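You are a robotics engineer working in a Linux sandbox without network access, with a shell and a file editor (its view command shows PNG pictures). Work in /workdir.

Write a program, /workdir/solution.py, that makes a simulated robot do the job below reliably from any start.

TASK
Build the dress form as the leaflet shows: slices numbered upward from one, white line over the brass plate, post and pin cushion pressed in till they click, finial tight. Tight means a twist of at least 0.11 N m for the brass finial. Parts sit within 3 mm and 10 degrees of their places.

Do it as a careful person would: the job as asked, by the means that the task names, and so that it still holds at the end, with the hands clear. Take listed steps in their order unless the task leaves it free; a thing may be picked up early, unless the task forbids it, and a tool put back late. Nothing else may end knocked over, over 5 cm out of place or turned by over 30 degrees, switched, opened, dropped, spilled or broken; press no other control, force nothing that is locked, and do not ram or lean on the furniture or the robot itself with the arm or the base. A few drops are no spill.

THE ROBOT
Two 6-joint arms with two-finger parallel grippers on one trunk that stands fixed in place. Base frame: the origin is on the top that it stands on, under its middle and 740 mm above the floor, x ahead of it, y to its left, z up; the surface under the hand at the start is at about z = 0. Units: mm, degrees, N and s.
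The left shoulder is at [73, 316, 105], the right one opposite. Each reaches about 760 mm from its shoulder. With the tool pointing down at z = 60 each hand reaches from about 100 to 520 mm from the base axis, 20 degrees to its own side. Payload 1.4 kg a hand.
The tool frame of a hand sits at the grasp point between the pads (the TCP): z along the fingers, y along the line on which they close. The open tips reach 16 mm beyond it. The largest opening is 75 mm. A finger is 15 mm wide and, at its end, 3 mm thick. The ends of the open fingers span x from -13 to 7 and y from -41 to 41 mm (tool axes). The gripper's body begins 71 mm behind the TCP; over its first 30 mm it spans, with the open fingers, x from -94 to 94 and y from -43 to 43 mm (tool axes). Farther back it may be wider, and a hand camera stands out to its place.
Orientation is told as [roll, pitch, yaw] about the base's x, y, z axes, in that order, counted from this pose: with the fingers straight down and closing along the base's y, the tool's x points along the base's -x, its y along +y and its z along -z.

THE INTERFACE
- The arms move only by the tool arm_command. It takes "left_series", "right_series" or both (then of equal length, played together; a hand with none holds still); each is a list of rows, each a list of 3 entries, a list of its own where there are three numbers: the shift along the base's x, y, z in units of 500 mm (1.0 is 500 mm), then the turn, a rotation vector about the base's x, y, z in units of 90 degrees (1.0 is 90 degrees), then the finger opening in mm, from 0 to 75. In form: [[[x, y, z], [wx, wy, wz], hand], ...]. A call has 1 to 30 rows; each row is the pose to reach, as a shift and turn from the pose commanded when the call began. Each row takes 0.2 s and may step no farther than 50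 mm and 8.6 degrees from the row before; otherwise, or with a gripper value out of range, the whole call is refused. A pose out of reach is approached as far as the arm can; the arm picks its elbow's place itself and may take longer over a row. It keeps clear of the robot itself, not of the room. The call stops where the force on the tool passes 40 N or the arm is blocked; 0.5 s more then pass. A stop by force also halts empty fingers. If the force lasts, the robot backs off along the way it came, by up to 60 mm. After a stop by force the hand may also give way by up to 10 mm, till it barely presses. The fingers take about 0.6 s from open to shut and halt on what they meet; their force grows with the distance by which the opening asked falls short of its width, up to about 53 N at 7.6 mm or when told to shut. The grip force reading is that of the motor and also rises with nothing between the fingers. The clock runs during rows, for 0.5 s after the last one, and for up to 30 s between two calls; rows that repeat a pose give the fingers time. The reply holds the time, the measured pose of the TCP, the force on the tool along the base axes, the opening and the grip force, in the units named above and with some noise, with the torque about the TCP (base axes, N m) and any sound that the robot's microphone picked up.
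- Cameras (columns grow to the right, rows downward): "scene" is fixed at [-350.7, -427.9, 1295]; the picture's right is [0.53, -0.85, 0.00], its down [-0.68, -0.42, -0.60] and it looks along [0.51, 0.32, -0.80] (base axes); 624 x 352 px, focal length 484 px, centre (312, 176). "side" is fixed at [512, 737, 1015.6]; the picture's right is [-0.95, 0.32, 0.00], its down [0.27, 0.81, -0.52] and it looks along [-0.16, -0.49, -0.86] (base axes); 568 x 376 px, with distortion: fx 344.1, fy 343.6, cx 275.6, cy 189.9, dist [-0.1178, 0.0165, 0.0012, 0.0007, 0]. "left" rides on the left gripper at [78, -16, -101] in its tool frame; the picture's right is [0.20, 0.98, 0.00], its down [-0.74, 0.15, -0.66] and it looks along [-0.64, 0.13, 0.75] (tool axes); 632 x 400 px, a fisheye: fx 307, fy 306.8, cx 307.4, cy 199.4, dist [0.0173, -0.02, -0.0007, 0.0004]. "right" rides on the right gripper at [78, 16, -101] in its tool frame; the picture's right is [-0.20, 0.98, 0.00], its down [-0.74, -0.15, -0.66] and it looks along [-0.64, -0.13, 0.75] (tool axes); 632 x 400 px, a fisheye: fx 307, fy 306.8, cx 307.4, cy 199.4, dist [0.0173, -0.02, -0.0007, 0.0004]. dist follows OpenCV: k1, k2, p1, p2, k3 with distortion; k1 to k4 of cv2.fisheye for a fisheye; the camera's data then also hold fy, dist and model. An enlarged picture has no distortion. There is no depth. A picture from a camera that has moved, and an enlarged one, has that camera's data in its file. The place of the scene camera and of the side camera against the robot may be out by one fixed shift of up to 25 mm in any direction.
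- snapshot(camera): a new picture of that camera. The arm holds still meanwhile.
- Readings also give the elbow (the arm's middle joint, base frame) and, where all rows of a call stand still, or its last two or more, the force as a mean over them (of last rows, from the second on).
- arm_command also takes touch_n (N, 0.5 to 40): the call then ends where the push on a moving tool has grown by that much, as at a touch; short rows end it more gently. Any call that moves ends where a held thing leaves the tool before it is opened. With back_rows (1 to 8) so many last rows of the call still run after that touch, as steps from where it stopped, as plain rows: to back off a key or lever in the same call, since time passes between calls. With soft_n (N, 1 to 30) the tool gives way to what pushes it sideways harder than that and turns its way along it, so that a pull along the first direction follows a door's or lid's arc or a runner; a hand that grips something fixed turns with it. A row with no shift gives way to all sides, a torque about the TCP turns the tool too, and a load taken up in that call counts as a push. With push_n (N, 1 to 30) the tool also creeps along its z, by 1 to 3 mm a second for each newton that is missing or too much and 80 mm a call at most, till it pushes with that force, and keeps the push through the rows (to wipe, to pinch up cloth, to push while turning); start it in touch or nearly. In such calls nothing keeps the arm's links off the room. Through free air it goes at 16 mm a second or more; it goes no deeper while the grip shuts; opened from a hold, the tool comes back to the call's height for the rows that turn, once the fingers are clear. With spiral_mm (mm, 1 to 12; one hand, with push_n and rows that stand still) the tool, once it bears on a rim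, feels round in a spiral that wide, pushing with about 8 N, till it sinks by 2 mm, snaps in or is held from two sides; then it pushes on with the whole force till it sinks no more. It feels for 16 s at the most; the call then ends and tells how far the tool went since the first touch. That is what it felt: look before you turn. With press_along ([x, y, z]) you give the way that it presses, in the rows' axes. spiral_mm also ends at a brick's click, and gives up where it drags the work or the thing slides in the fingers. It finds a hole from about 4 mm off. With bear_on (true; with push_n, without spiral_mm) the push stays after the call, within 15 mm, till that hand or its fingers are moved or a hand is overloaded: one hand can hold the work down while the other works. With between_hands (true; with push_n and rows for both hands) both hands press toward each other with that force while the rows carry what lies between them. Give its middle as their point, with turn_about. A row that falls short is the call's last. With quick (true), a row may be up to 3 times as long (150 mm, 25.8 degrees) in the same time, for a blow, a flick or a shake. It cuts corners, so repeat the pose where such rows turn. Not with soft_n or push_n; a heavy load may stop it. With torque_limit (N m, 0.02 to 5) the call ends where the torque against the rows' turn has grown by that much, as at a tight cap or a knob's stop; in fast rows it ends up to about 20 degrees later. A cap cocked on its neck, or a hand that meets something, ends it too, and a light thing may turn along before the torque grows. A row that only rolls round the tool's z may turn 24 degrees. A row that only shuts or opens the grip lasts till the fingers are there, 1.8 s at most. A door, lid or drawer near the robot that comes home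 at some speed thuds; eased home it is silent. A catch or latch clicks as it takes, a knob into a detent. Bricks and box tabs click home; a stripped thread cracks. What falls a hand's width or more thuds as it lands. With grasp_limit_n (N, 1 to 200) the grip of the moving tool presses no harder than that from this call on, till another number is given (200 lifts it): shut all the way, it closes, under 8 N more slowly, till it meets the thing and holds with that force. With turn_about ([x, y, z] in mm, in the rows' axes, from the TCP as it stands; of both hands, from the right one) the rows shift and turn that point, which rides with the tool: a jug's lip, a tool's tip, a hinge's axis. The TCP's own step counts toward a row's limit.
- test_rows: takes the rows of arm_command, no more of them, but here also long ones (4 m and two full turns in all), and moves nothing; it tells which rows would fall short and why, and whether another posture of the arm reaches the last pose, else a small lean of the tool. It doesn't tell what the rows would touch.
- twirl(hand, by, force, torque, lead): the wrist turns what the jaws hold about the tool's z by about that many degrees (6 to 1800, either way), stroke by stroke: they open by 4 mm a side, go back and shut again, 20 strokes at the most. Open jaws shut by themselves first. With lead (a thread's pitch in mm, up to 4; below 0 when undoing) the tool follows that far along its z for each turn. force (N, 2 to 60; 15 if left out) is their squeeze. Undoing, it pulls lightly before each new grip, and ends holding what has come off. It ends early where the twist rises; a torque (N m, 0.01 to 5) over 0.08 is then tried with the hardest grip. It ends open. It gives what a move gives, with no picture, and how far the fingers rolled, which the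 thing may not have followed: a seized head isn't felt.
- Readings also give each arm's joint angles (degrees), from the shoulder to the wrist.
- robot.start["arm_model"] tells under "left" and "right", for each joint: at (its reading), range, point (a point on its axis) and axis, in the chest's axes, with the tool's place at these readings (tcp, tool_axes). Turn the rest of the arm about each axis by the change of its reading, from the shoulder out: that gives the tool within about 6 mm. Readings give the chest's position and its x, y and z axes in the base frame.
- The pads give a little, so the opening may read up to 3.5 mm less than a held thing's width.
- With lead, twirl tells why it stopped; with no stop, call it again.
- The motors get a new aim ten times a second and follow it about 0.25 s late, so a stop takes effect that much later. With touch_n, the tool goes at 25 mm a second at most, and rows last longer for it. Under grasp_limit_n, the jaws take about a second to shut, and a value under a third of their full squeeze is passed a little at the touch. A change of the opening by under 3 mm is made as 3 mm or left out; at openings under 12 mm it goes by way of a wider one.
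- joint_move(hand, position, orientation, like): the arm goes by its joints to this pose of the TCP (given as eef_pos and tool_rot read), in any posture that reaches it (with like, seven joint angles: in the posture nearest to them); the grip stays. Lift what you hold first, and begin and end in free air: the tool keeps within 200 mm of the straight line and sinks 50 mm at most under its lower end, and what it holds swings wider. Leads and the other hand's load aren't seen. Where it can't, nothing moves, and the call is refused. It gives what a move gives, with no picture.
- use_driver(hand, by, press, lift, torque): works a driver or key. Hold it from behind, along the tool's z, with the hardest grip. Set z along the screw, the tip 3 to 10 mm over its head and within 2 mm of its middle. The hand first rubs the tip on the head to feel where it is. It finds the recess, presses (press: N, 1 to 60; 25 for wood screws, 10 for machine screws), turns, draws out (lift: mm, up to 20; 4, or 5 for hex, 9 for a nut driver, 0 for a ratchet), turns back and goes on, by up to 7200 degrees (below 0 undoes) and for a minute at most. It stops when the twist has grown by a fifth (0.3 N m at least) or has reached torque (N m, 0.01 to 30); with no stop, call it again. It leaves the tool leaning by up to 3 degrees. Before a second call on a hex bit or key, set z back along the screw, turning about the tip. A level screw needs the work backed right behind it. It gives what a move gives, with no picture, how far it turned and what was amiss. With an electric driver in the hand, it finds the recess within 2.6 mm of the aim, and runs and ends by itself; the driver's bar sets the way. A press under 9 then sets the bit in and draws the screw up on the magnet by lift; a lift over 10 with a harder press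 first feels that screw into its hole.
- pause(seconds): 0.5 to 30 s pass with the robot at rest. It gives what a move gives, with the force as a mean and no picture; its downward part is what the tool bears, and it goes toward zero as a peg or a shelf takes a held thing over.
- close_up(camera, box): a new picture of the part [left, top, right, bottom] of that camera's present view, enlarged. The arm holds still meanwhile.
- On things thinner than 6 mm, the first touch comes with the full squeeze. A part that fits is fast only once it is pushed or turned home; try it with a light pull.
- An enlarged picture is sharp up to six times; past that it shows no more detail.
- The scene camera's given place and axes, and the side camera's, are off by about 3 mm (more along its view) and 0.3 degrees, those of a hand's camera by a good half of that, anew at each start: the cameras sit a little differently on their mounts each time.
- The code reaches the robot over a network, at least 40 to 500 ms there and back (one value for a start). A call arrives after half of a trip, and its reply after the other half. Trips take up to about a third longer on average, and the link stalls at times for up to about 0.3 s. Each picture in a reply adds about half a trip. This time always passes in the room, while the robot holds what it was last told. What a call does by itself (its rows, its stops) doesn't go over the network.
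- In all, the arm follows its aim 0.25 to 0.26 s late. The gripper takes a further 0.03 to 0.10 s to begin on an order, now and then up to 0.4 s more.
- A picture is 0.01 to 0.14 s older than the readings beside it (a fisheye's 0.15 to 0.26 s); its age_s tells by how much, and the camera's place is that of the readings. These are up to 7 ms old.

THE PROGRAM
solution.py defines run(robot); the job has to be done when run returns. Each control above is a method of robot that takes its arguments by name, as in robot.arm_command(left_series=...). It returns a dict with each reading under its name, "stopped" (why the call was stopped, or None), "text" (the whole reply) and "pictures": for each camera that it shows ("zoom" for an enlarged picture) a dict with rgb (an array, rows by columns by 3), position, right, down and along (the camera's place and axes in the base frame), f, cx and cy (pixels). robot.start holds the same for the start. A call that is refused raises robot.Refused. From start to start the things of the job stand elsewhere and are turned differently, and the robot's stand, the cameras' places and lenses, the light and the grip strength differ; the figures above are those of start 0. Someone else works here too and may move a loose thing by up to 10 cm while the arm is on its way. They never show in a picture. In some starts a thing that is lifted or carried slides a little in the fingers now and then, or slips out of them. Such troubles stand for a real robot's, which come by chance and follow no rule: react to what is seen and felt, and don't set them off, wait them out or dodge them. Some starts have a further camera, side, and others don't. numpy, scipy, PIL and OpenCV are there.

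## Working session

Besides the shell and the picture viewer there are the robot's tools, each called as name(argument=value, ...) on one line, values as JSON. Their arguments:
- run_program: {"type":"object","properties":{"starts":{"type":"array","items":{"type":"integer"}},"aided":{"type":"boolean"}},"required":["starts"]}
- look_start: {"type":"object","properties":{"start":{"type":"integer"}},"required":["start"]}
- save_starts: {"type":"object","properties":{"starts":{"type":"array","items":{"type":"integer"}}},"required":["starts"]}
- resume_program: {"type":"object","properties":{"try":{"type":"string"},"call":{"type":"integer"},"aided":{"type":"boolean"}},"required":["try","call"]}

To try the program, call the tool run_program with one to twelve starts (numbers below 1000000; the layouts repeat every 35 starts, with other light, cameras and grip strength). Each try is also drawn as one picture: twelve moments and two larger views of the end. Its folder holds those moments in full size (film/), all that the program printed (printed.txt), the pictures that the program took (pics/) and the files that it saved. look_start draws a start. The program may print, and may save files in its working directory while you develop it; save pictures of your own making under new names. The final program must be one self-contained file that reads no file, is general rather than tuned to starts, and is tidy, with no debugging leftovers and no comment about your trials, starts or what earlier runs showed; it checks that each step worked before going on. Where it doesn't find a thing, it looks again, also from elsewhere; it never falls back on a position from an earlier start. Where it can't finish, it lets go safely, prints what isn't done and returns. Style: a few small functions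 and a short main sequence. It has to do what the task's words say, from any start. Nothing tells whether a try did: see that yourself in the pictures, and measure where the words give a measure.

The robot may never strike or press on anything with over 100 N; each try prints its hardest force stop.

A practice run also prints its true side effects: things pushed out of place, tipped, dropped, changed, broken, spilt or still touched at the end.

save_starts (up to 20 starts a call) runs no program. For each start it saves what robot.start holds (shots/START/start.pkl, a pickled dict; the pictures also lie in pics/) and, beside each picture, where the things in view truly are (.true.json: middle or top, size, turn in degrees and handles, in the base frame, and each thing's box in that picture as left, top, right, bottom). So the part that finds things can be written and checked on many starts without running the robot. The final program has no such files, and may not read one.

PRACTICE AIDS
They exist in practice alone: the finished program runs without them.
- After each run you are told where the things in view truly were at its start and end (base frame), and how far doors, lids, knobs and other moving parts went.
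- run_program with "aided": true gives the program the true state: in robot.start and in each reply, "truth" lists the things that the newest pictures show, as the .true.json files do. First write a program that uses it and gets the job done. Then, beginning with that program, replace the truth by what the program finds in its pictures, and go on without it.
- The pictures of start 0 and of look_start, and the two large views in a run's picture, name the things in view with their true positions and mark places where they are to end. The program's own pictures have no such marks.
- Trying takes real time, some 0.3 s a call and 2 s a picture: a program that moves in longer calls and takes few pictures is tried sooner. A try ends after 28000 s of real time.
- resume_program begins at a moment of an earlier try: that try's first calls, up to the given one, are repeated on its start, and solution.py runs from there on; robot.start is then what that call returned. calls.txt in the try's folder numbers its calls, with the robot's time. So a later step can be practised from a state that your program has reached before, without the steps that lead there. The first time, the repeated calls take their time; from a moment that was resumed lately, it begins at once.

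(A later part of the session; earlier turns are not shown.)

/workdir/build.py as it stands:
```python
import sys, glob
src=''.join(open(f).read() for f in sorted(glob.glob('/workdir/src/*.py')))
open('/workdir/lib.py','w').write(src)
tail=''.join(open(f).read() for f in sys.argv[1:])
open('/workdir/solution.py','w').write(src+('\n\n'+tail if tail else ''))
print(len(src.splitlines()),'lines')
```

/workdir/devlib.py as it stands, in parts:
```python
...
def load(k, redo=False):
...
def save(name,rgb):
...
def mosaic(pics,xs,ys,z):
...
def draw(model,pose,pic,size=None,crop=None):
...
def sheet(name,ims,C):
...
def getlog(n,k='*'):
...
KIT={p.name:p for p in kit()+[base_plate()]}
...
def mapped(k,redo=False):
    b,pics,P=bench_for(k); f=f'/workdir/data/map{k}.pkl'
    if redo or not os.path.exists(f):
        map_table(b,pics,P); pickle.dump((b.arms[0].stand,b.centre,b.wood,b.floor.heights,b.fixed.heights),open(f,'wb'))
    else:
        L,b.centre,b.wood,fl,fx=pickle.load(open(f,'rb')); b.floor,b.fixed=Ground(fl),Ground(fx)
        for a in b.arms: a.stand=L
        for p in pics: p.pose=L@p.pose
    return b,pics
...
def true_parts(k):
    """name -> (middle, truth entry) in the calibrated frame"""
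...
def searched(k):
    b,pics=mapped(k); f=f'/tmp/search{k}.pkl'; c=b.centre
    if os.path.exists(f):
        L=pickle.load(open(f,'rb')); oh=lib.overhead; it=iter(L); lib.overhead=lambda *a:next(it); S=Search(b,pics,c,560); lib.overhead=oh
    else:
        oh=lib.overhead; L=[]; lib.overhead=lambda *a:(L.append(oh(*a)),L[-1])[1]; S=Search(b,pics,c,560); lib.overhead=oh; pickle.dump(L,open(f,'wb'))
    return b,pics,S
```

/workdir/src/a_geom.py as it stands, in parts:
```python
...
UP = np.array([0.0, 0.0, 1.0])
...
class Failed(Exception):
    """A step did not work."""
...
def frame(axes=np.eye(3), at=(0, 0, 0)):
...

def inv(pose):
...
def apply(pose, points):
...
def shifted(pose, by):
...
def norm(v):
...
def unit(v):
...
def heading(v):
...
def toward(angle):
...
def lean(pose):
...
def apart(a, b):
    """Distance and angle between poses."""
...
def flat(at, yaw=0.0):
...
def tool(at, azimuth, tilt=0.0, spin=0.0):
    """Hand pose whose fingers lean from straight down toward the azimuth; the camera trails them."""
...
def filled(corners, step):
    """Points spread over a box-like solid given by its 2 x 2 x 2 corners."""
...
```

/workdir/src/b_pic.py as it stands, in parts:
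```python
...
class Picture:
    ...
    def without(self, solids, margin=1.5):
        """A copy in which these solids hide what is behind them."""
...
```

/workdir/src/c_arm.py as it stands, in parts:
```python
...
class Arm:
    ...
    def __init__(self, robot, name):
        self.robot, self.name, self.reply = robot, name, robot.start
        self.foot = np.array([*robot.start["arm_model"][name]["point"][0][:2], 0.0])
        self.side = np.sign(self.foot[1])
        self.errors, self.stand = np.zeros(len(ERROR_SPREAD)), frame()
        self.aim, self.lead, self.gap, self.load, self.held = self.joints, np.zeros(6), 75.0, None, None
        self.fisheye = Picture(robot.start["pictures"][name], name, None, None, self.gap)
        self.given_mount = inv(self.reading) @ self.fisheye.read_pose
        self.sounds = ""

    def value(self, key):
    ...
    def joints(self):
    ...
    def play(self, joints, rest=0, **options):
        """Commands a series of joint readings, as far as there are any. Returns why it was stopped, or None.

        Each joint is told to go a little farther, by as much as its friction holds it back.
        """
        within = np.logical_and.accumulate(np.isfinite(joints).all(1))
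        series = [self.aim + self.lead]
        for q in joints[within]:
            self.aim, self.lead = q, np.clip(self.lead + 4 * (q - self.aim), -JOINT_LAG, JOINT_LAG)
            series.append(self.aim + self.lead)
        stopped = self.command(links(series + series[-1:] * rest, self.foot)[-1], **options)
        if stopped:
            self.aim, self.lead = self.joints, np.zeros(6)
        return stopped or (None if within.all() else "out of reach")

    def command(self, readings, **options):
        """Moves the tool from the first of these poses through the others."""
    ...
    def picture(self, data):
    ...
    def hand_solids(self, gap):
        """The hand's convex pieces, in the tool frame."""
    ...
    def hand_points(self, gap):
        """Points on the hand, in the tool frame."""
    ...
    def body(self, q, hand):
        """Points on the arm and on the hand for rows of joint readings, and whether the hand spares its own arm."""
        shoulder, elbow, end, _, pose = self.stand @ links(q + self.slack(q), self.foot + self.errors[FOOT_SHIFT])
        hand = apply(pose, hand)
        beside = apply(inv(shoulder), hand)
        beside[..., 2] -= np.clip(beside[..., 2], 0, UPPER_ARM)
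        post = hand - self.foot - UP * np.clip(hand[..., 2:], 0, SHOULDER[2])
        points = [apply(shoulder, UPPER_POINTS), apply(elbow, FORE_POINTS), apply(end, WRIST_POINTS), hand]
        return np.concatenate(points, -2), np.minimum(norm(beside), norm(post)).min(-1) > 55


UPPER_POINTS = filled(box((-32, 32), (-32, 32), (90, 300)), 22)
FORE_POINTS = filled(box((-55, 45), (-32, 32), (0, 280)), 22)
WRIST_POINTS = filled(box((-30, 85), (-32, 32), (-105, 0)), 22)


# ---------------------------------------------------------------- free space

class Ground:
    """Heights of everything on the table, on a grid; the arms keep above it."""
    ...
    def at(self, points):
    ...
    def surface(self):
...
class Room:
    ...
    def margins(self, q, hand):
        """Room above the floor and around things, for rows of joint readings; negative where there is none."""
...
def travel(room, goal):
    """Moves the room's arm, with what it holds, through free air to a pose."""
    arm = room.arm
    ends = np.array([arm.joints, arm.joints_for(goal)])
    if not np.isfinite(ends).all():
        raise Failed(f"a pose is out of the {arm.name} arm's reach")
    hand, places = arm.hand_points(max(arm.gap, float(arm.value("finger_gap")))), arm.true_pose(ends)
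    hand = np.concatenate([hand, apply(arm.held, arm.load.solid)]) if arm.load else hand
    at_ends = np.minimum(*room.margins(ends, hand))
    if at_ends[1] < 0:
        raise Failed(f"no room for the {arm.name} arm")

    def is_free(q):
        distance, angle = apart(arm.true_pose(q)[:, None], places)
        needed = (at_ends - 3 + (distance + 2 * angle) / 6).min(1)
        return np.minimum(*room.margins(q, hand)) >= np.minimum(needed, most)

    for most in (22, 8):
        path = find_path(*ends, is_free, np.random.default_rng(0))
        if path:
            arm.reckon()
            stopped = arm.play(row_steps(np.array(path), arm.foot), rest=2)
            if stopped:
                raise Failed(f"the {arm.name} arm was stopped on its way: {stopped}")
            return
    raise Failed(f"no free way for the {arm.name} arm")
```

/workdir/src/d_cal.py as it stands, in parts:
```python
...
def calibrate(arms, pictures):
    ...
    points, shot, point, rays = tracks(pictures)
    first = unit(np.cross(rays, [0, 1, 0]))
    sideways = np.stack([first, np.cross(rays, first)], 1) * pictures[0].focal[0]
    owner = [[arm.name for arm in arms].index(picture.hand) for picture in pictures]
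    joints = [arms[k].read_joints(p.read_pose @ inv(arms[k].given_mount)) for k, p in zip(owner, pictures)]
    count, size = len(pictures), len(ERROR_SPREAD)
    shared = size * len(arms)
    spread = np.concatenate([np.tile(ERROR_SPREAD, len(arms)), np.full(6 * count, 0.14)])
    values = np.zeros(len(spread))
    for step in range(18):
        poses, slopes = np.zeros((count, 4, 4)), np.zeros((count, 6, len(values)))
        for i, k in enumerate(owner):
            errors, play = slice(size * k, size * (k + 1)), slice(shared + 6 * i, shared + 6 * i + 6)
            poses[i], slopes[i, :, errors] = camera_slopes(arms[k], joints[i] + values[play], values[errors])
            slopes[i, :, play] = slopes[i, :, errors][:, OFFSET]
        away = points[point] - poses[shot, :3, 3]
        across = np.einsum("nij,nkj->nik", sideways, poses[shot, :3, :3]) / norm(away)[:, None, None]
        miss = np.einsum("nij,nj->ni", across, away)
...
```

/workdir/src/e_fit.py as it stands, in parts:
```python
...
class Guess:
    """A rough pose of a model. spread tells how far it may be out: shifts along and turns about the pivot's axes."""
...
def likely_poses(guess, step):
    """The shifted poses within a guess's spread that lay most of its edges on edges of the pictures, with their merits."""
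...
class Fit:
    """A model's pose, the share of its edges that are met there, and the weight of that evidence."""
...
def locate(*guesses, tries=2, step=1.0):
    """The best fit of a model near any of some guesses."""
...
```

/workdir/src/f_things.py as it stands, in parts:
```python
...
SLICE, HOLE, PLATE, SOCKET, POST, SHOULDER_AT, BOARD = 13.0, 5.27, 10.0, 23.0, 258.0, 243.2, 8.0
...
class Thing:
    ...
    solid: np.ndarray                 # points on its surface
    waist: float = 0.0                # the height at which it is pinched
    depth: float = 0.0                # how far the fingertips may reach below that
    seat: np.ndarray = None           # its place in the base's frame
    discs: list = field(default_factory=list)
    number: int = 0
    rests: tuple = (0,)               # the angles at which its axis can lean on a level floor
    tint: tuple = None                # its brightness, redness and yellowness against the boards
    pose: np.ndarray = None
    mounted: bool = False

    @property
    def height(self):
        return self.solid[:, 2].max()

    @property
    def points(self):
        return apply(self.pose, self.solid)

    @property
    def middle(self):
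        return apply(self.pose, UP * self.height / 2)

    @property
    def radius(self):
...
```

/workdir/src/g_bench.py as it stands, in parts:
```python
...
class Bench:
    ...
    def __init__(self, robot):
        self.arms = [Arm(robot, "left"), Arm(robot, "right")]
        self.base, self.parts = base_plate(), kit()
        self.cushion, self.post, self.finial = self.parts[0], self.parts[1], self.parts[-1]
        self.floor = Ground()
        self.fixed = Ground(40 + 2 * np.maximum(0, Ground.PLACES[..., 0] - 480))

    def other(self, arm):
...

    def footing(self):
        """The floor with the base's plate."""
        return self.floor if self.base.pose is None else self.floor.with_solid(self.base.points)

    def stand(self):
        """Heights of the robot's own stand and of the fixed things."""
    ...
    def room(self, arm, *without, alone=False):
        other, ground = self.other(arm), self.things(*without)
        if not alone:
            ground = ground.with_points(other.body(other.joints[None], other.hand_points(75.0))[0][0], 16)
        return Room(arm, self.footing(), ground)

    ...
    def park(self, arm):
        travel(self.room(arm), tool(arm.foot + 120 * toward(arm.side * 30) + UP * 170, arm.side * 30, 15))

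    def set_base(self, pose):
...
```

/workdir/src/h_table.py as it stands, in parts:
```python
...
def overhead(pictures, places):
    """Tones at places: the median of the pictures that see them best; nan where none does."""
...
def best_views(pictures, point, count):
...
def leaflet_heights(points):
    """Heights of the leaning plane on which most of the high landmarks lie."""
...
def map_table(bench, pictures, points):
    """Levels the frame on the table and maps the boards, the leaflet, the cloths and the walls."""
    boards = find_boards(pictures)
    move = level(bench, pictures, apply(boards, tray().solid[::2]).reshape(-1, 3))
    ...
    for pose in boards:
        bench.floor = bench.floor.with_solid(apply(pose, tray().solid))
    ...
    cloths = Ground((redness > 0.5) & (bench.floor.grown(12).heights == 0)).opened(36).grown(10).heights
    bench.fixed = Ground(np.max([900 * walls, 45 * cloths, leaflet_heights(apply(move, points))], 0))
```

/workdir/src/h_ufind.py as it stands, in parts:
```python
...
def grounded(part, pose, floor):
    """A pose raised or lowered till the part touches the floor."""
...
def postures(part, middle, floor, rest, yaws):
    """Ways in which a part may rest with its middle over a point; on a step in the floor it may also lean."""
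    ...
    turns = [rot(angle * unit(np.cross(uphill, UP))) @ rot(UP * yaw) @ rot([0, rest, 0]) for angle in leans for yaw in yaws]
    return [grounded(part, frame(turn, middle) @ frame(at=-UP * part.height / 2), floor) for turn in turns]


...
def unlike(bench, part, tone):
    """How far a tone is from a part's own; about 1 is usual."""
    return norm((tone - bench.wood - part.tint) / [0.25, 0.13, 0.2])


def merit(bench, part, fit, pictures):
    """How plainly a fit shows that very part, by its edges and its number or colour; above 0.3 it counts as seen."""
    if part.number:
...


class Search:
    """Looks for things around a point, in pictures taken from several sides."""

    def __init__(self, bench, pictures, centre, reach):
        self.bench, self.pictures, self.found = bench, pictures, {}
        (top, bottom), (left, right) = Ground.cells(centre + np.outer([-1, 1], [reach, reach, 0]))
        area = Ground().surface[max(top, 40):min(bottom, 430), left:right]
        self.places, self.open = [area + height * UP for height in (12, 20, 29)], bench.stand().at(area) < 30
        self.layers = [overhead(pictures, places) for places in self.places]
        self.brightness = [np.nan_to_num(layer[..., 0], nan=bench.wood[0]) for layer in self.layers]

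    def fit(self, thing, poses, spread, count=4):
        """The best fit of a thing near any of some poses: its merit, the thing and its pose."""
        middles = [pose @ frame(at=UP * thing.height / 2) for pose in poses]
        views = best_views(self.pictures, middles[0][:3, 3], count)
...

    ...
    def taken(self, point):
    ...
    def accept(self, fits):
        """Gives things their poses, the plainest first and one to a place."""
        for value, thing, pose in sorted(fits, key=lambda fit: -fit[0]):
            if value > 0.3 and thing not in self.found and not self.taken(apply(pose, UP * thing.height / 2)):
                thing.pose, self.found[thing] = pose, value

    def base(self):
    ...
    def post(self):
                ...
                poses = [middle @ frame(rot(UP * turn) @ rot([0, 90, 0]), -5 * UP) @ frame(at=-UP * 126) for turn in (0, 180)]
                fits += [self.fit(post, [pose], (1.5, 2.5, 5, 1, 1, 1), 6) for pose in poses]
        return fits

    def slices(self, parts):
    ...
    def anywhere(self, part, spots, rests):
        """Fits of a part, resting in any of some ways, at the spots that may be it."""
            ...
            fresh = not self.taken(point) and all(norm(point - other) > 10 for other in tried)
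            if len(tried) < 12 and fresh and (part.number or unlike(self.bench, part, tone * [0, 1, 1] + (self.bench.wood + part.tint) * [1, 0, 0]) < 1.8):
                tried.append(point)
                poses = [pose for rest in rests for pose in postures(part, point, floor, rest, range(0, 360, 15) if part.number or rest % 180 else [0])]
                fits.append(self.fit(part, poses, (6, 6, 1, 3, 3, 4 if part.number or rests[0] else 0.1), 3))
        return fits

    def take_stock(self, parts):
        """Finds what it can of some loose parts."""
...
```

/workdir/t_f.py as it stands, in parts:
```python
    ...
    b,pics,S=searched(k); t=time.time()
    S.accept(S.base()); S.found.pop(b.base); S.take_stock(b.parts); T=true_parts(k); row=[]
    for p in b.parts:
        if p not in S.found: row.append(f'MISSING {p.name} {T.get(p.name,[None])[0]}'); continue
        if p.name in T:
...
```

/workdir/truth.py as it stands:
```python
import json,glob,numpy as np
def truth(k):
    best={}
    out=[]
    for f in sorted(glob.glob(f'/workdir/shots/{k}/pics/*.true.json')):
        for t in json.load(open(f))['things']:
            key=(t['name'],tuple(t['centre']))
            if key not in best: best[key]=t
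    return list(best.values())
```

```bash
cd /workdir; export OMP_NUM_THREADS=1 OPENBLAS_NUM_THREADS=1; cat > t_ls3.py <<'E'
from devlib import *
lib.trace=lambda *a,**k:None
ims=[]
for k,name in ((8,'stem'),(12,'stem'),(2,'pin cushion'),(5,'pin cushion')):
    b,pics,S=searched(k); T=true_parts(k); part=next(p for p in b.parts if p.name==name)
    c=T[name][0] if name in T else np.array([274,554,15.]) if k==2 else None
    F=pickle.load(open(f'data/found{k}.pkl','rb')); b.base.pose=F['base']
    S.found={}
    for p in b.parts:
        if F[p.name] is not None and p is not part and not(k==8 and p.name=='neck'): p.pose=F[p.name]; S.found[p]=1
    spots=[s for s in S.spots() if not S.taken(s[0])]
    if c is None: 
        spots2=sorted(spots,key=lambda s:-s[1][1]); c=spots2[0][0]; print([(s[0].round(),(s[1]-b.wood).round(2)) for s in spots2[:3]])
    print(k,[(i,(s[0]-c).round(),(s[1]-b.wood).round(2),round(unlike(b,part,s[1]*[0,1,1]+(b.wood+part.tint)*[1,0,0]),1)) for i,s in enumerate(spots) if norm((s[0]-c)[:2])<25])
    for rest in part.rests:
        poses=postures(part,c,b.footing(),rest,range(0,360,15) if rest%180 else [0])
        m,_,pose=S.fit(part,poses,(6,6,1,3,3,4 if rest%180 else .1),3); print('  ',rest,round(m,2),(apply(pose,UP*part.height/2)-c).round(),round(lean(pose)))
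        if rest==(72 if name=='stem' else 0):
            for p in best_views(pics,c,3): ims.append(draw(part,pose,p,250,40))
sheet('a',ims,6)
E
python3 t_ls3.py
```

```text
8 [(33, array([-10.,  -7.,   3.]), array([-0.06, -0.01, -0.16], dtype=float32), np.float64(0.7)), (57, array([-6., -7., 12.]), array([-0.19,  0.11, -0.01], dtype=float32), np.float64(0.5)), (60, array([10., -5., -5.]), array([-0.27,  0.09, -0.03], dtype=float32), np.float64(0.3)), (67, array([-8.,  5., -5.]), array([-0.45,  0.05, -0.08], dtype=float32), np.float64(0.1)), (80, array([12., 15.,  3.]), array([-0.27, -0.03, -0.08], dtype=float32), np.float64(0.6)), (94, array([ 2., 13., 12.]), array([-0.29, -0.09, -0.09], dtype=float32), np.float64(1.1)), (193, array([ 10., -23.,  12.]), array([-0.21, -0.09, -0.1 ], dtype=float32), np.float64(1.1))]
   0 0.24 [ 4. -1. -2.] 1
   72 0.48 [-0. -2.  2.] 70
   180 0.27 [11.  2. -1.] 179
12 [(21, array([-8., -6.,  3.]), array([-0.2 , -0.02, -0.16], dtype=float32), np.float64(0.7)), (91, array([ 2., -6., 12.]), array([-0.4 ,  0.08, -0.06], dtype=float32), np.float64(0.2)), (106, array([-16.,  -8.,  12.]), array([-0.21, -0.01, -0.16], dtype=float32), np.float64(0.7)), (107, array([16., -2., -5.]), array([-0.44,  0.08, -0.05], dtype=float32), np.float64(0.2)), (112, array([12., -4.,  3.]), array([-0.42,  0.08, -0.06], dtype=float32), np.float64(0.3)), (121, array([ 0., -2., -5.]), array([-0.25, -0.  , -0.16], dtype=float32), np.float64(0.6)), (155, array([-14., -12.,  -5.]), array([-0.41, -0.1 , -0.13], dtype=float32), np.float64(1.2)), (163, array([  8., -20.,  -5.]), array([-0.4 , -0.23, -0.15], dtype=float32), np.float64(2.2)), (184, array([ 6., 16., 12.]), array([-0.46, -0.04, -0.07], dtype=float32), np.float64(0.7)), (207, array([14., 18.,  3.]), array([-0.4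 , -0.07, -0.08], dtype=float32), np.float64(0.9)), (219, array([ -2., -24.,   3.]), array([-0.4 , -0.22, -0.15], dtype=float32), np.float64(2.1)), (261, array([-6., 16., -5.]), array([-0.33, -0.27, -0.16], dtype=float32), np.float64(2.5))]
   0 0.32 [ 7. -3. -2.] 2
   72 0.48 [ 0. -2.  3.] 72
   180 0.36 [-6. -2. -2.] 179
2 [(0, array([ 0., -4.,  5.]), array([-0.17,  0.76, -0.34], dtype=float32), np.float64(2.0)), (1, array([ -6., -10.,  14.]), array([-0.15,  0.74, -0.34], dtype=float32), np.float64(1.9)), (2, array([ 2.,  2., -3.]), array([-0.18,  0.75, -0.34], dtype=float32), np.float64(1.9))]
   0 0.56 [0. 0. 4.] 14
   90 0.29 [-0.  0.  3.] 113
[(array([494., 154.,  29.]), array([-0.09,  0.24, -0.73], dtype=float32)), (array([510., 186.,  29.]), array([-0.33,  0.22, -0.61], dtype=float32)), (array([434., 454.,  20.]), array([ 0.02,  0.16, -0.72], dtype=float32))]
5 [(7, array([0., 0., 0.]), array([-0.09,  0.24, -0.73], dtype=float32), np.float64(3.0))]
   0 -0.14 [13. -8. -6.] 1
   90 -0.17 [ 1.  4. -0.] 90
```

View /workdir/v/a.png

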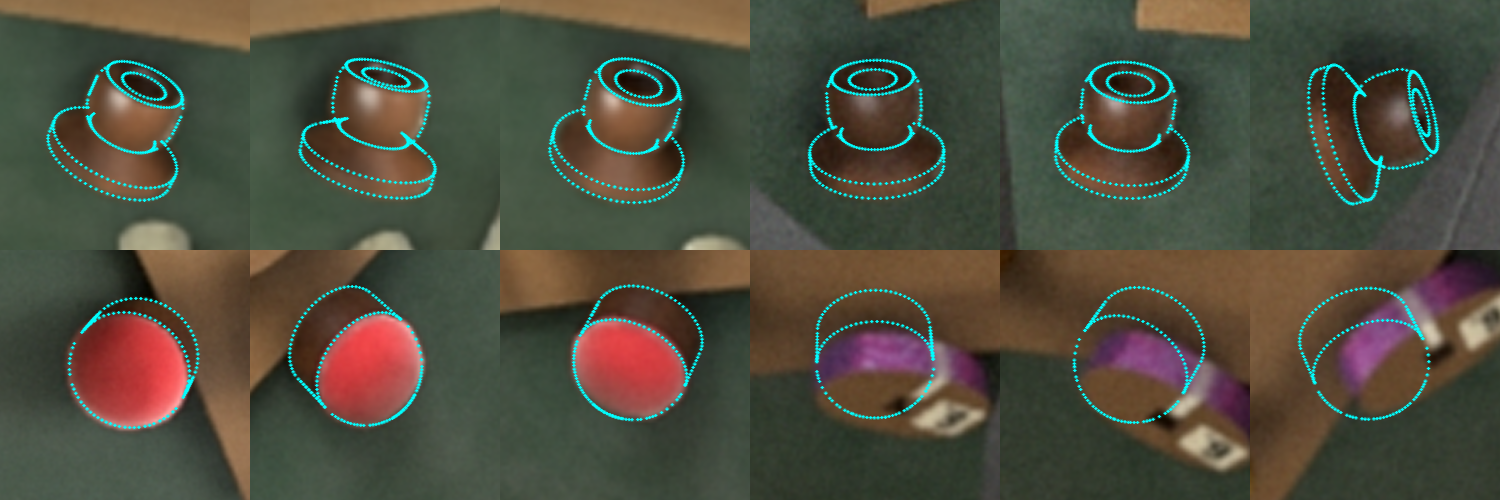

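```bash
cd /workdir; export OMP_NUM_THREADS=1 OPENBLAS_NUM_THREADS=1; cat > t_m5.py <<'E'
from devlib import *
lib.trace=lambda *a,**k:None
b,pics,S=searched(5)
P=Ground().surface[150:400,600:900]+25*UP
im=mosaic(pics,P[:,0,0],P[0,:,1],25)
im[b.stand().at(P)>=30]*=[.6,.6,1]
save('a',cv2.resize(im,None,fx=2.5,fy=2.5))
# merits in logged close looks
b,_=mapped(0)
for n in (13,14,15,16,21,27,29):
    row=[]
    for t,p,m in getlog(n):
        if t=='look':
            part=KIT[m['part']]; row.append(f"{m['part']} {m['score']:.2f}/{merit(b,part,Fit(m['pose'],m['score'],0),[p]):.2f}")
    print(n,' | '.join(row))
E
python3 t_m5.py
```

```text
13 pin cushion 0.72/0.72 | post 0.83/0.83
14 pin cushion 0.77/0.77 | post 0.55/0.55 | collar 0.81/0.81
15 pin cushion 0.80/0.80 | post 0.62/0.62 | collar 0.65/0.65 | stem 0.70/0.70 | stem 0.67/0.67 | stem 0.76/0.76 | slice 1 0.90/1.14 | slice 1 0.85/1.09 | slice 1 0.86/1.10 | slice 2 0.84/1.08 | slice 3 0.90/1.13
16 slice 4 0.80/1.03 | slice 5 0.88/1.10 | slice 5 0.85/1.07 | slice 5 0.81/1.04 | slice 6 0.91/1.14 | slice 6 0.82/1.04 | slice 6 0.89/1.11 | slice 7 0.90/1.14 | slice 7 0.91/1.15 | slice 7 0.90/1.14 | slice 8 0.87/1.11 | slice 8 0.83/1.06 | slice 8 0.81/1.04 | slice 9 0.86/1.09 | slice 10 0.87/1.11
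21 slice 10 0.90/1.13 | slice 10 0.76/0.99 | slice 10 0.80/1.03 | slice 11 0.89/1.12 | slice 11 0.87/1.10 | slice 11 0.85/1.07
27 slice 11 0.89/1.12 | slice 11 0.89/1.13 | slice 11 0.85/1.07 | slice 12 0.85/1.09 | slice 12 0.84/1.07 | slice 12 0.78/1.01 | neck 0.80/0.80 | neck 0.80/0.80 | neck 0.82/0.82 | neck ring 0.73/0.73
29 finial 0.77/0.77
```

View /workdir/v/a.png

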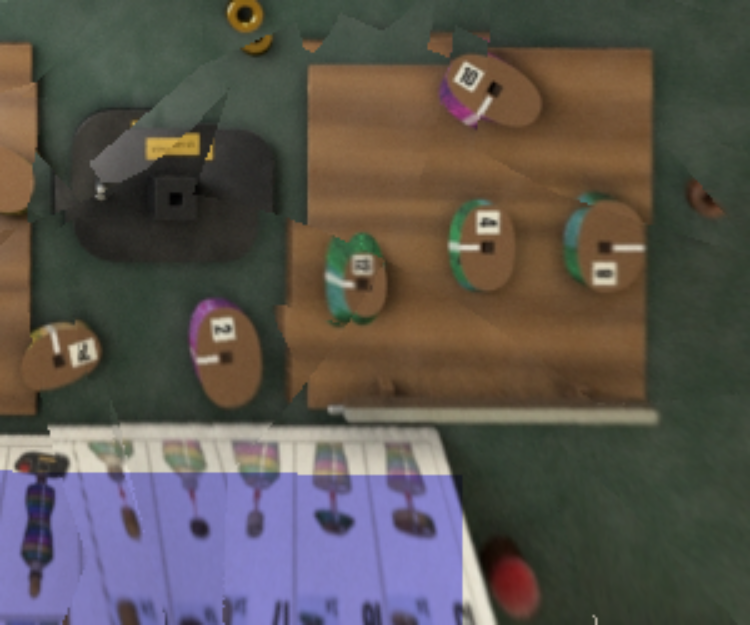

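```bash
cd /workdir; cp -r src /tmp/src_before; python3 - <<'E'
def sub(p, old, new):
    s=open(p).read(); assert s.count(old)==1,(p,old,s.count(old)); open(p,'w').write(s.replace(old,new))
# ---- arm
p='src/c_arm.py'
sub(p,'''        self.given_mount = inv(self.reading) @ self.fisheye.read_pose
''','''        self.given_mount = self.fisheye.mount = inv(self.reading) @ self.fisheye.read_pose
''')
sub(p,'''    @property
    def clicked(self):''','''    @property
    def empty(self):
        return self.value("finger_gap") < 3

    @property
    def clicked(self):''')
sub(p,'''        if stopped:
            self.aim, self.lead = self.joints, np.zeros(6)
''','''        if stopped:
            self.aim, self.lead = self.joints, np.zeros(6)
        if self.load and self.gap == 0 and (self.empty or "left the tool" in str(stopped)):
            raise Failed(f"the {self.load.name} slipped out of the fingers")
''')
sub(p,'''        return np.concatenate(points, -2), np.minimum(norm(beside), norm(post)).min(-1) > 55
''','''        return np.concatenate(points, -2), np.minimum(norm(beside), norm(post)).min(-1) > 55

    @property
    def points(self):
        return self.body(self.joints[None], self.hand_points(75.0))[0][0]

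    @property
    def hulls(self):
        return [apply(self.pose, filled(solid, 20)) for solid in self.hand_solids(float(self.value("finger_gap")))]
''')
sub(p,'''    at_ends = np.minimum(*room.margins(ends, hand))
    if at_ends[1] < 0:
''','''
    def clearance(q):
        above, around = room.margins(q, hand)
        return np.minimum(above / 2, around)

    at_ends = clearance(ends)
    if at_ends[1] < 0:
''')
sub(p,'''        return np.minimum(*room.margins(q, hand)) >= np.minimum(needed, most)''','''        return clearance(q) >= np.minimum(needed, most)''')
# ---- calibration
p='src/d_cal.py'
sub(p,'''    values = np.zeros(len(spread))
''','''    values = np.concatenate([arm.errors for arm in arms] + [np.zeros(6 * count)])
''')
# ---- things
p='src/f_things.py'
sub(p,'''    pose: np.ndarray = None
    mounted: bool = False
''','''    pose: np.ndarray = None
    mounted: bool = False
    hints: list = field(default_factory=list)      # places where it may be while its pose is unknown
    tried: list = field(default_factory=list)      # the grasps by which it has been taken

    def lose(self, *hints):
        self.pose, self.hints = None, [hint * [1, 1, 0] for hint in hints]
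''')
# ---- bench
p='src/g_bench.py'
sub(p,'''        self.floor = Ground()
''','''        self.centre = self.wood = self.sheet = None
        self.floor = Ground()
''')
sub(p,'''other.body(other.joints[None], other.hand_points(75.0))[0][0], 16)''','''other.points, 16)''')
sub(p,'''    def footing(self):''','''    def nearest(self, point):
        return min(self.arms, key=lambda arm: norm(point - arm.foot))

    def footing(self):''')
sub(p,'''        travel(self.room(arm), tool(arm.foot + 120 * toward(arm.side * 30) + UP * 170, arm.side * 30, 15))
''','''        pose = tool(arm.foot + 120 * toward(arm.side * 30) + UP * 170, arm.side * 30, 15)
        if apart(arm.pose, pose)[0] > 15:
            travel(self.room(arm), pose)
''')
p='src/h_table.py'
sub(p,'''    bench.fixed = Ground(np.max([900 * walls, 45 * cloths, leaflet_heights(apply(move, points))], 0))
''','''    leaflet = Ground(leaflet_heights(apply(move, points)))
    bench.sheet = leaflet.surface[(leaflet.heights > 25) & (leaflet.heights < 300)][::13]
    bench.fixed = Ground(np.max([900 * walls, 45 * cloths, leaflet.heights], 0))
''')
# ---- finder
p='src/h_ufind.py'
sub(p,'''    return norm((tone - bench.wood - part.tint) / [0.25, 0.13, 0.2])''','''    return norm((tone - bench.wood - part.tint) / (np.array([0.22, 0.12, 0.17]) + 0.15 * np.abs(part.tint)))''')
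sub(p,'''its number or colour; above 0.3 it counts as seen."""''','''its number or colour."""''')
sub(p,'''    def __init__(self, bench, pictures, centre, reach):
        self.bench, self.pictures, self.found = bench, pictures, {}
''','''    def __init__(self, bench, pictures, centre, reach, enough):
        self.bench, self.pictures, self.enough = bench, [picture.without([bench.sheet]) for picture in pictures], enough
        self.found = {part: 1.0 for part in bench.parts if part.pose is not None}
''')
sub(p,'''[overhead(pictures, places) for places in self.places]''','''[overhead(self.pictures, places) for places in self.places]''')
sub(p,'''            if value > 0.3 and thing not in self.found and not self.taken(apply(pose, UP * thing.height / 2)):
                thing.pose, self.found[thing] = pose, value
''','''            middle = apply(pose, UP * thing.height / 2)
            if value > 0.25 and thing not in self.found and (thing.radius > 60 or not self.taken(middle)):
                if value > self.enough:
                    thing.pose, self.found[thing] = pose, value
                elif all(norm((middle - hint)[:2]) > 80 for hint in thing.hints):
                    thing.hints.append(middle * [1, 1, 0])
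''')
sub(p,'''            if len(tried) < 12 and fresh''','''            if len(tried) < 20 and fresh''')
sub(p,'''                poses = [pose for rest in rests for pose in postures(part, point, floor, rest, range(0, 360, 15) if part.number or rest % 180 else [0])]
                fits.append(self.fit(part, poses, (6, 6, 1, 3, 3, 4 if part.number or rests[0] else 0.1), 3))
''','''                for rest in rests:
                    yaws = range(0, 360, 15) if part.number or rest % 180 else [0]
                    fits.append(self.fit(part, postures(part, point, floor, rest, yaws), (8, 8, 1, 3, 3, 4 if len(yaws) > 1 else 0.1), 3))
''')
s=open(p).read(); i=s.index('    def take_stock')
s=s[:i]+'''    def take_stock(self):
        """Finds what it can of the things whose poses are unknown."""
        parts = [part for part in self.bench.parts if part.pose is None]
        if self.bench.base.pose is None:
            self.accept(self.base())
        if self.bench.post in parts:
            self.accept(self.post())
        if any(part.number for part in parts):
            self.accept(self.slices([part for part in parts if part.number]))
        spots = self.spots()
        self.accept([fit for part in parts if part.tint for fit in self.anywhere(part, spots, [0])])
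        for part in parts:
            if self.found.get(part, 0) < self.enough + 0.1 and (part.number and part not in self.found or len(part.rests) > 1):
                known = [(self.found.pop(part), part, part.pose)] if part in self.found else []
                self.accept(known + self.anywhere(part, spots, part.rests[1:] or [0]))
'''
open(p,'w').write(s)
p='devlib.py'
sub(p,'''pickle.dump((b.arms[0].stand,b.centre,b.wood,b.floor.heights,b.fixed.heights),open(f,'wb'))''','''pickle.dump((b.arms[0].stand,b.centre,b.wood,b.floor.heights,b.fixed.heights,b.sheet),open(f,'wb'))''')
sub(p,'''L,b.centre,b.wood,fl,fx=pickle''','''L,b.centre,b.wood,fl,fx,b.sheet=pickle''')
s=open(p).read().replace('Search(b,pics,c,560)','Search(b,pics,c,560,.34)'); open(p,'w').write(s)
p='t_f.py'
sub(p,"S.accept(S.base()); S.found.pop(b.base); S.take_stock(b.parts);","S.take_stock();")
sub(p,"{T.get(p.name,[None])[0]}'); continue","{T.get(p.name,[None])[0]} hints {np.round(p.hints)[:,:2].tolist() if p.hints else 0}'); continue")
E
rm data/map*.pkl /tmp/search*.pkl; python3 build.py; export OMP_NUM_THREADS=1 OPENBLAS_NUM_THREADS=1
(python3 t_f.py 0 2 4 5 7 8 > /tmp/o1 2>&1 &  python3 t_f.py 9 12 13 16 17 18 > /tmp/o2 2>&1; wait); cat /tmp/o1 /tmp/o2
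```

```text
1987 lines
0 t58 pin  m0.65 [-90. 251.  15.] l2 | post m0.56 [166. 257.  15.] l90 dir-1 | slice 9 m0.41 d1 l1 y0 | neck m0.42 d1 l1 y0 | fini m0.45 [ 146. -342.   14.] l0
2 t61 pin  m0.59 [-47. 416.  10.] l14 | post m0.61 [171. 266.  16.] l90 dir1 | slice 1 m0.81 d5 l1 y-1 | slice 9 m0.41 d1 l1 y-1 | neck m0.49 d363 l81 y0 | fini m0.45 [ 139. -345.   14.] l0
4 t24 pin  m0.60 [ 13. 424.   6.] l2 | post m0.60 [169. 255.  16.] l90 dir-1 | fini m0.64 [ 142. -344.   14.] l0
5 t44 pin  m0.57 [314. 291.   5.] l1 | post m0.47 [163. 260.  14.] l90 dir-1 | collar m0.37 d2 l1 y0 | neck m0.38 d1 l1 y0 | fini m0.49 [ 151. -341.   13.] l1
7 t34 pin  m0.77 [116. 345.  13.] l2 | post m0.68 [169. 255.  15.] l90 dir-1 | fini m0.77 [ 141. -345.   14.] l1
8 t63 pin  m0.71 [-83. 262.  15.] l2 | post m0.61 [170. 254.  16.] l90 dir-1 | collar m0.61 d5 l2 y0 | MISSING stem [ 538.09 -121.31   17.  ] hints [[548.0, -128.0]] | neck m0.40 d163 l90 y0 | fini m0.51 [ 140. -345.   13.] l0
9 t32 pin  m0.77 [-239.  318.    7.] l2 | post m0.65 [171. 254.  15.] l90 dir-1 | fini m0.58 [ 138. -346.   14.] l1
12 t93 pin  m0.64 [  9. 455.   6.] l3 | post m0.42 [166. 277.  15.] l91 dir-1 | stem m0.35 d5 l84 y0 | fini m0.65 [ 146. -343.   14.] l1
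13 t54 pin  m0.44 [-165.  391.    6.] l2 | post m0.38 [163. 266.  14.] l90 dir-1 | collar m0.36 d3 l0 y0 | slice 6 m0.68 d3 l-7 y-4 | slice 10 m0.49 d5 l1 y2 | slice 12 m0.41 d2 l1 y-2 | fini m0.50 [ 153. -339.   13.] l1
16 t58 pin  m0.65 [155. 438.   4.] l2 | post m0.62 [166. 270.  15.] l90 dir1 | neck m0.46 d294 l89 y0 | fini m0.59 [ 145. -344.   13.] l0
17 t25 pin  m0.59 [ 12. 453.   5.] l1 | post m0.63 d12 l0 y0 | fini m0.71 [ 140. -344.   14.] l1
18 t28 pin  m0.70 [-106.  150.   14.] l1 | post m0.61 [170. 254.  15.] l90 dir-1 | fini m0.54 [ 141. -345.   13.] l0
```

```bash
cd /workdir; export OMP_NUM_THREADS=1 OPENBLAS_NUM_THREADS=1; cat > t_ls4.py <<'E'
from devlib import *
lib.trace=lambda *a,**k:None
ims=[]
for k in (8,12,2,16):
    b,pics,S=searched(k); T=true_parts(k); F=pickle.load(open(f'data/found{k}.pkl','rb')); b.base.pose=F['base']
    neck=b.parts[16]
    if k!=12:
        for p in best_views(S.pictures,F['neck'][:3,3],3): ims.append(draw(neck,F['neck'],p,250,40))
    if k in(2,16): continue
    part=b.parts[3]; c=T['stem'][0]
    for off in ((0,0),(-10,-7),(-6,-7),(10,-5),(-8,5)):
        poses=postures(part,c+[*off,0],b.footing(),72,range(0,360,15))
        row=[]
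        for spread,step,tries in (((8,8,1,3,3,4),1.5,4),((8,8,1,3,3,4),2.5,4),((8,8,1,3,3,8),2.5,8)):
            views=best_views(S.pictures,c,3)
            f=locate(*[Guess(part,pose,views,spread,pose@frame(at=UP*15)) for pose in poses],tries=tries,step=step)
            g=locate(Guess(part,f.pose,views,(2,2,1,3,3,6),f.pose@frame(at=UP*15)),step=1.5)
            row.append(f'{f.score:.2f}>{g.score:.2f} {(apply(g.pose,UP*15)-c).round()} {heading(g.pose[:3,2]):.0f}')
        print(k,off,' | '.join(row),flush=True)
sheet('a',ims,6)
E
python3 t_ls4.py
```

```text
8 (0, 0) 0.48>0.51 [-0. -2.  3.] -10 | 0.48>0.50 [-0. -2.  3.] -10 | 0.49>0.48 [-0. -2.  3.] -10
8 (-10, -7) 0.25>0.26 [-11.  -3.  10.] -0 | 0.25>0.26 [-8. -2.  7.] -13 | 0.26>0.25 [-10.  -3.   9.] 0
8 (-6, -7) 0.30>0.29 [-4. -1.  4.] -16 | 0.30>0.31 [-4. -2.  4.] -15 | 0.31>0.31 [-4. -1.  4.] -15
8 (10, -5) 0.28>0.29 [10. -7.  3.] 150 | 0.30>0.29 [10. -7.  3.] 150 | 0.30>0.30 [10. -7.  3.] 150
8 (-8, 5) 0.27>0.27 [-8. -3.  8.] -1 | 0.27>0.27 [-8. -3.  8.] -1 | 0.29>0.30 [-10.  -3.  11.] -1
12 (0, 0) 0.48>0.49 [ 1. -2.  3.] -3 | 0.49>0.49 [ 1. -2.  3.] -3 | 0.49>0.52 [ 1. -2.  3.] -3
12 (-10, -7) 0.32>0.32 [-9. -5. 10.] -1 | 0.31>0.34 [-9. -5. 10.] -1 | 0.32>0.31 [-10.  -6.  10.] 13
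12 (-6, -7) 0.34>0.34 [-6. -4.  8.] -3 | 0.36>0.34 [-6. -3.  7.] -1 | 0.37>0.36 [-5. -3.  7.] -1
12 (10, -5) 0.34>0.35 [11.  1. -5.] -2 | 0.34>0.37 [11.  1. -5.] -2 | 0.37>0.38 [13.  1. -7.] -13
12 (-8, 5) 0.36>0.34 [-8. -4.  8.] 1 | 0.36>0.36 [-7. -3.  8.] -2 | 0.35>0.36 [-7. -3.  8.] -1
```

View /workdir/v/a.png

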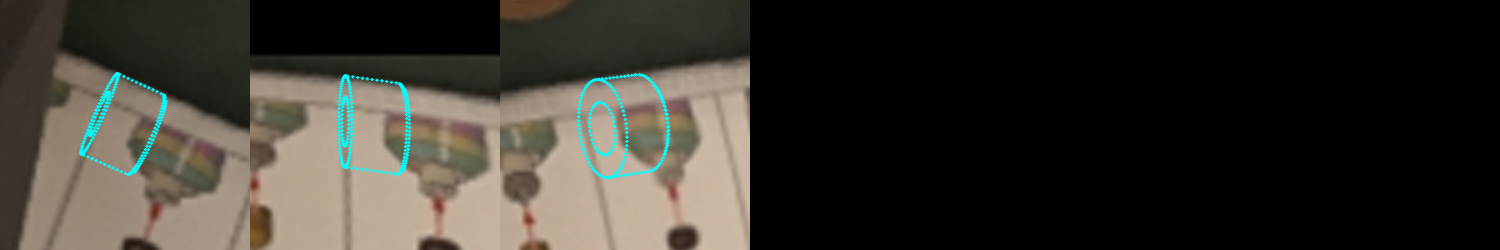

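```bash
cd /workdir; export OMP_NUM_THREADS=1 OPENBLAS_NUM_THREADS=1; cat > t_ls4.py <<'E'
from devlib import *
lib.trace=lambda *a,**k:None
for k in (8,12):
    b,pics,S=searched(k); T=true_parts(k); F=pickle.load(open(f'data/found{k}.pkl','rb')); b.base.pose=F['base']
    part=b.parts[3]; c=T['stem'][0]; views=best_views(S.pictures,c,3); print([unit(v.eye-c).round(1) for v in views])
    for off in ((0,0),(-10,-7),(10,-5)):
        poses=postures(part,c+[*off,0],Ground(),72,range(0,360,15))
        for step in (1.5,2.5):
            st=sorted((s for pose in poses for s in likely_poses(Guess(part,pose,views,(8,8,1,3,3,4),pose@frame(at=UP*15)),step)),key=lambda s:-s[0])
            print(k,off,step,[f'{s[0]:.0f} {(apply(s[2],UP*15)-c).round()} {heading(s[2][:3,2]):.0f}' for s in st[:4]])
E
python3 t_ls4.py
```

```text
[array([-0.8, -0.1,  0.6]), array([-0.7, -0.4,  0.6]), array([-0.8,  0.2,  0.6])]
8 (0, 0) 1.5 ['240 [-1. -1.  2.] -15', '212 [-0. -2.  2.] 0', '132 [-4. -5.  5.] -30', '125 [-1.  1.  2.] 15']
8 (0, 0) 2.5 ['227 [-1. -2.  3.] -15', '191 [0. 0. 1.] 0', '126 [-3. -4.  3.] -30', '121 [-1.  2.  3.] 15']
8 (-10, -7) 1.5 ['118 [-11.  -4.  10.] -15', '116 [-12.  -2.  11.] 0', '103 [-11.  -3.   9.] -30', '89 [-8. -7.  2.] -105']
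8 (-10, -7) 2.5 ['106 [-12.  -4.  10.] -15', '100 [-14.  -2.  13.] 0', '92 [-11.  -3.  10.] -30', '82 [-8. -6. -6.] 15']
8 (10, -5) 1.5 ['131 [14. -1. -9.] -15', '122 [10. -7.  4.] 150', '112 [10. -2. -1.] 0', '112 [11. -0.  4.] 180']
8 (10, -5) 2.5 ['126 [14. -1. -9.] -15', '118 [ 9. -8.  3.] 150', '113 [11. -5.  3.] 165', '111 [12.  0. -6.] 0']
[array([-0.7, -0.3,  0.7]), array([-0.8, -0. ,  0.7]), array([-0.5, -0.6,  0.6])]
12 (0, 0) 1.5 ['217 [ 1. -3.  3.] 0', '164 [-2. -3.  5.] -15', '135 [-1. -0.  4.] 15', '89 [-2.  1.  5.] 30']
12 (0, 0) 2.5 ['198 [-1. -2.  3.] 0', '151 [-2. -2.  6.] -15', '132 [-1. -0.  3.] 15', '87 [2. 2. 8.] -135']
12 (-10, -7) 1.5 ['88 [-8. -9. -2.] 30', '83 [-10.  -7.  -1.] 15', '83 [-5. -2. 17.] 180', '80 [-13.  -7.  16.] 0']
12 (-10, -7) 2.5 ['79 [-15.  -4.  15.] 0', '78 [-8. -9. -2.] 30', '73 [-9. -7. -2.] 15', '73 [-5. -4. 17.] 180']
12 (10, -5) 1.5 ['122 [10. -0. -5.] 0', '117 [12. -1. -5.] -15', '97 [8. 1. 5.] -150', '95 [11. -4.  1.] 150']
12 (10, -5) 2.5 ['124 [12.  0. -6.] 0', '106 [14. -1. -6.] -15', '99 [9. 0. 6.] -150', '97 [10.  3. -4.] 15']
```

```bash
cd /workdir; cat > sub.py <<'E'
def sub(p, old, new):
    p=p if '/' in p or p.endswith('.py') else [f for f in __import__('glob').glob('/workdir/src/*.py') if f.split('/')[-1].startswith(p)][0]
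    s=open(p).read(); assert s.count(old)==1,(p,old,s.count(old)); open(p,'w').write(s.replace(old,new))
def cut(p, start, end, new):
    """replace from the start marker up to (not including) the end marker"""
    p=[f for f in __import__('glob').glob('/workdir/src/*.py') if f.split('/')[-1].startswith(p)][0]
    s=open(p).read(); assert s.count(start)==1,(p,start,s.count(start)); i=s.index(start); j=s.index(end,i+1) if end else len(s)
    open(p,'w').write(s[:i]+new+s[j:])
E
python3 - <<'E'
from sub import *
p='h_ufind'
sub(p,'''        middles = [pose @ frame(at=UP * thing.height / 2) for pose in poses]''','''        middles = [flat(apply(pose, UP * thing.height / 2), heading(pose[:3, 2])) for pose in poses]''')
sub(p,'(1.5, 2.5, 5, 1, 1, 1)','(5, 2.5, 1.5, 1, 1, 1)')
sub(p,'bench.stand().at(area) < 30','bench.stand().at(area) < 1')
sub(p,'''    return [grounded(part, frame(turn, middle) @ frame(at=-UP * part.height / 2), floor) for turn in turns]
''','''    poses = [grounded(part, frame(turn, middle) @ frame(at=-UP * part.height / 2), floor) for turn in turns]
    return poses + [shifted(pose, -BOARD * UP) for pose in poses[:len(yaws)] if len(leans) > 1]
''')
sub(p,'(8, 8, 1, 3, 3, 4 if','(7, 7, 1, 3, 3, 4 if')
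E
python3 build.py; export OMP_NUM_THREADS=1 OPENBLAS_NUM_THREADS=1
(python3 t_f.py 0 2 4 5 7 8 > /tmp/o1 2>&1 &  python3 t_f.py 9 12 13 16 17 18 > /tmp/o2 2>&1; wait); cat /tmp/o1 /tmp/o2
```

```text
1988 lines
0 t56 pin  m0.64 [-90. 251.  15.] l2 | post m0.56 [166. 257.  15.] l90 dir-1 | neck m0.40 d1 l1 y0 | fini m0.45 [ 146. -342.   14.] l0
2 t79 pin  m0.56 [-46. 416.  10.] l14 | post m0.61 [171. 266.  16.] l90 dir1 | slice 1 m0.81 d5 l1 y-0 | neck m0.41 d2 l-1 y0 | fini m0.43 [ 138. -345.   14.] l0
4 t44 pin  m0.58 [ 12. 424.   6.] l2 | post m0.60 [168. 255.  16.] l90 dir-1 | fini m0.64 [ 142. -344.   13.] l0
5 t53 pin  m0.53 [315. 291.   5.] l1 | post m0.47 [163. 260.  14.] l90 dir-1 | collar m0.38 d2 l2 y0 | neck m0.36 d1 l1 y0 | fini m0.49 [ 151. -341.   13.] l1
7 t25 pin  m0.78 [116. 345.  13.] l3 | post m0.68 [169. 254.  15.] l90 dir-1 | fini m0.77 [ 141. -345.   14.] l1
8 t54 pin  m0.72 [-83. 262.  15.] l1 | post m0.61 [170. 254.  16.] l90 dir-1 | collar m0.59 d5 l2 y0 | stem m0.50 d7 l-2 y0 | neck ring m0.54 d5 l0 y0 | fini m0.50 [ 140. -345.   13.] l0
9 t35 pin  m0.75 [-240.  318.    7.] l2 | post m0.65 [171. 254.  15.] l90 dir-1 | fini m0.55 [ 139. -346.   13.] l1
12 t83 pin  m0.65 [  9. 455.   6.] l3 | post m0.42 [166. 277.  15.] l91 dir-1 | stem m0.53 d7 l-1 y0 | fini m0.66 [ 146. -343.   14.] l1
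13 t32 pin  m0.46 [-165.  391.    6.] l2 | post m0.38 [163. 266.  14.] l90 dir-1 | collar m0.38 d2 l0 y0 | slice 6 m0.65 d4 l-8 y-5 | slice 10 m0.49 d5 l1 y2 | slice 12 m0.41 d2 l1 y-2 | fini m0.51 [ 153. -339.   14.] l1
16 t37 pin  m0.65 [154. 437.   5.] l2 | post m0.62 [166. 271.  15.] l90 dir1 | fini m0.60 [ 145. -343.   13.] l0
17 t31 pin  m0.59 [ 12. 453.   5.] l1 | post m0.63 d12 l0 y0 | fini m0.71 [ 140. -344.   14.] l1
18 t32 pin  m0.71 [-107.  150.   14.] l1 | post m0.61 [170. 254.  15.] l90 dir-1 | collar m0.41 d1 l1 y0 | fini m0.54 [ 141. -345.   13.] l0
```

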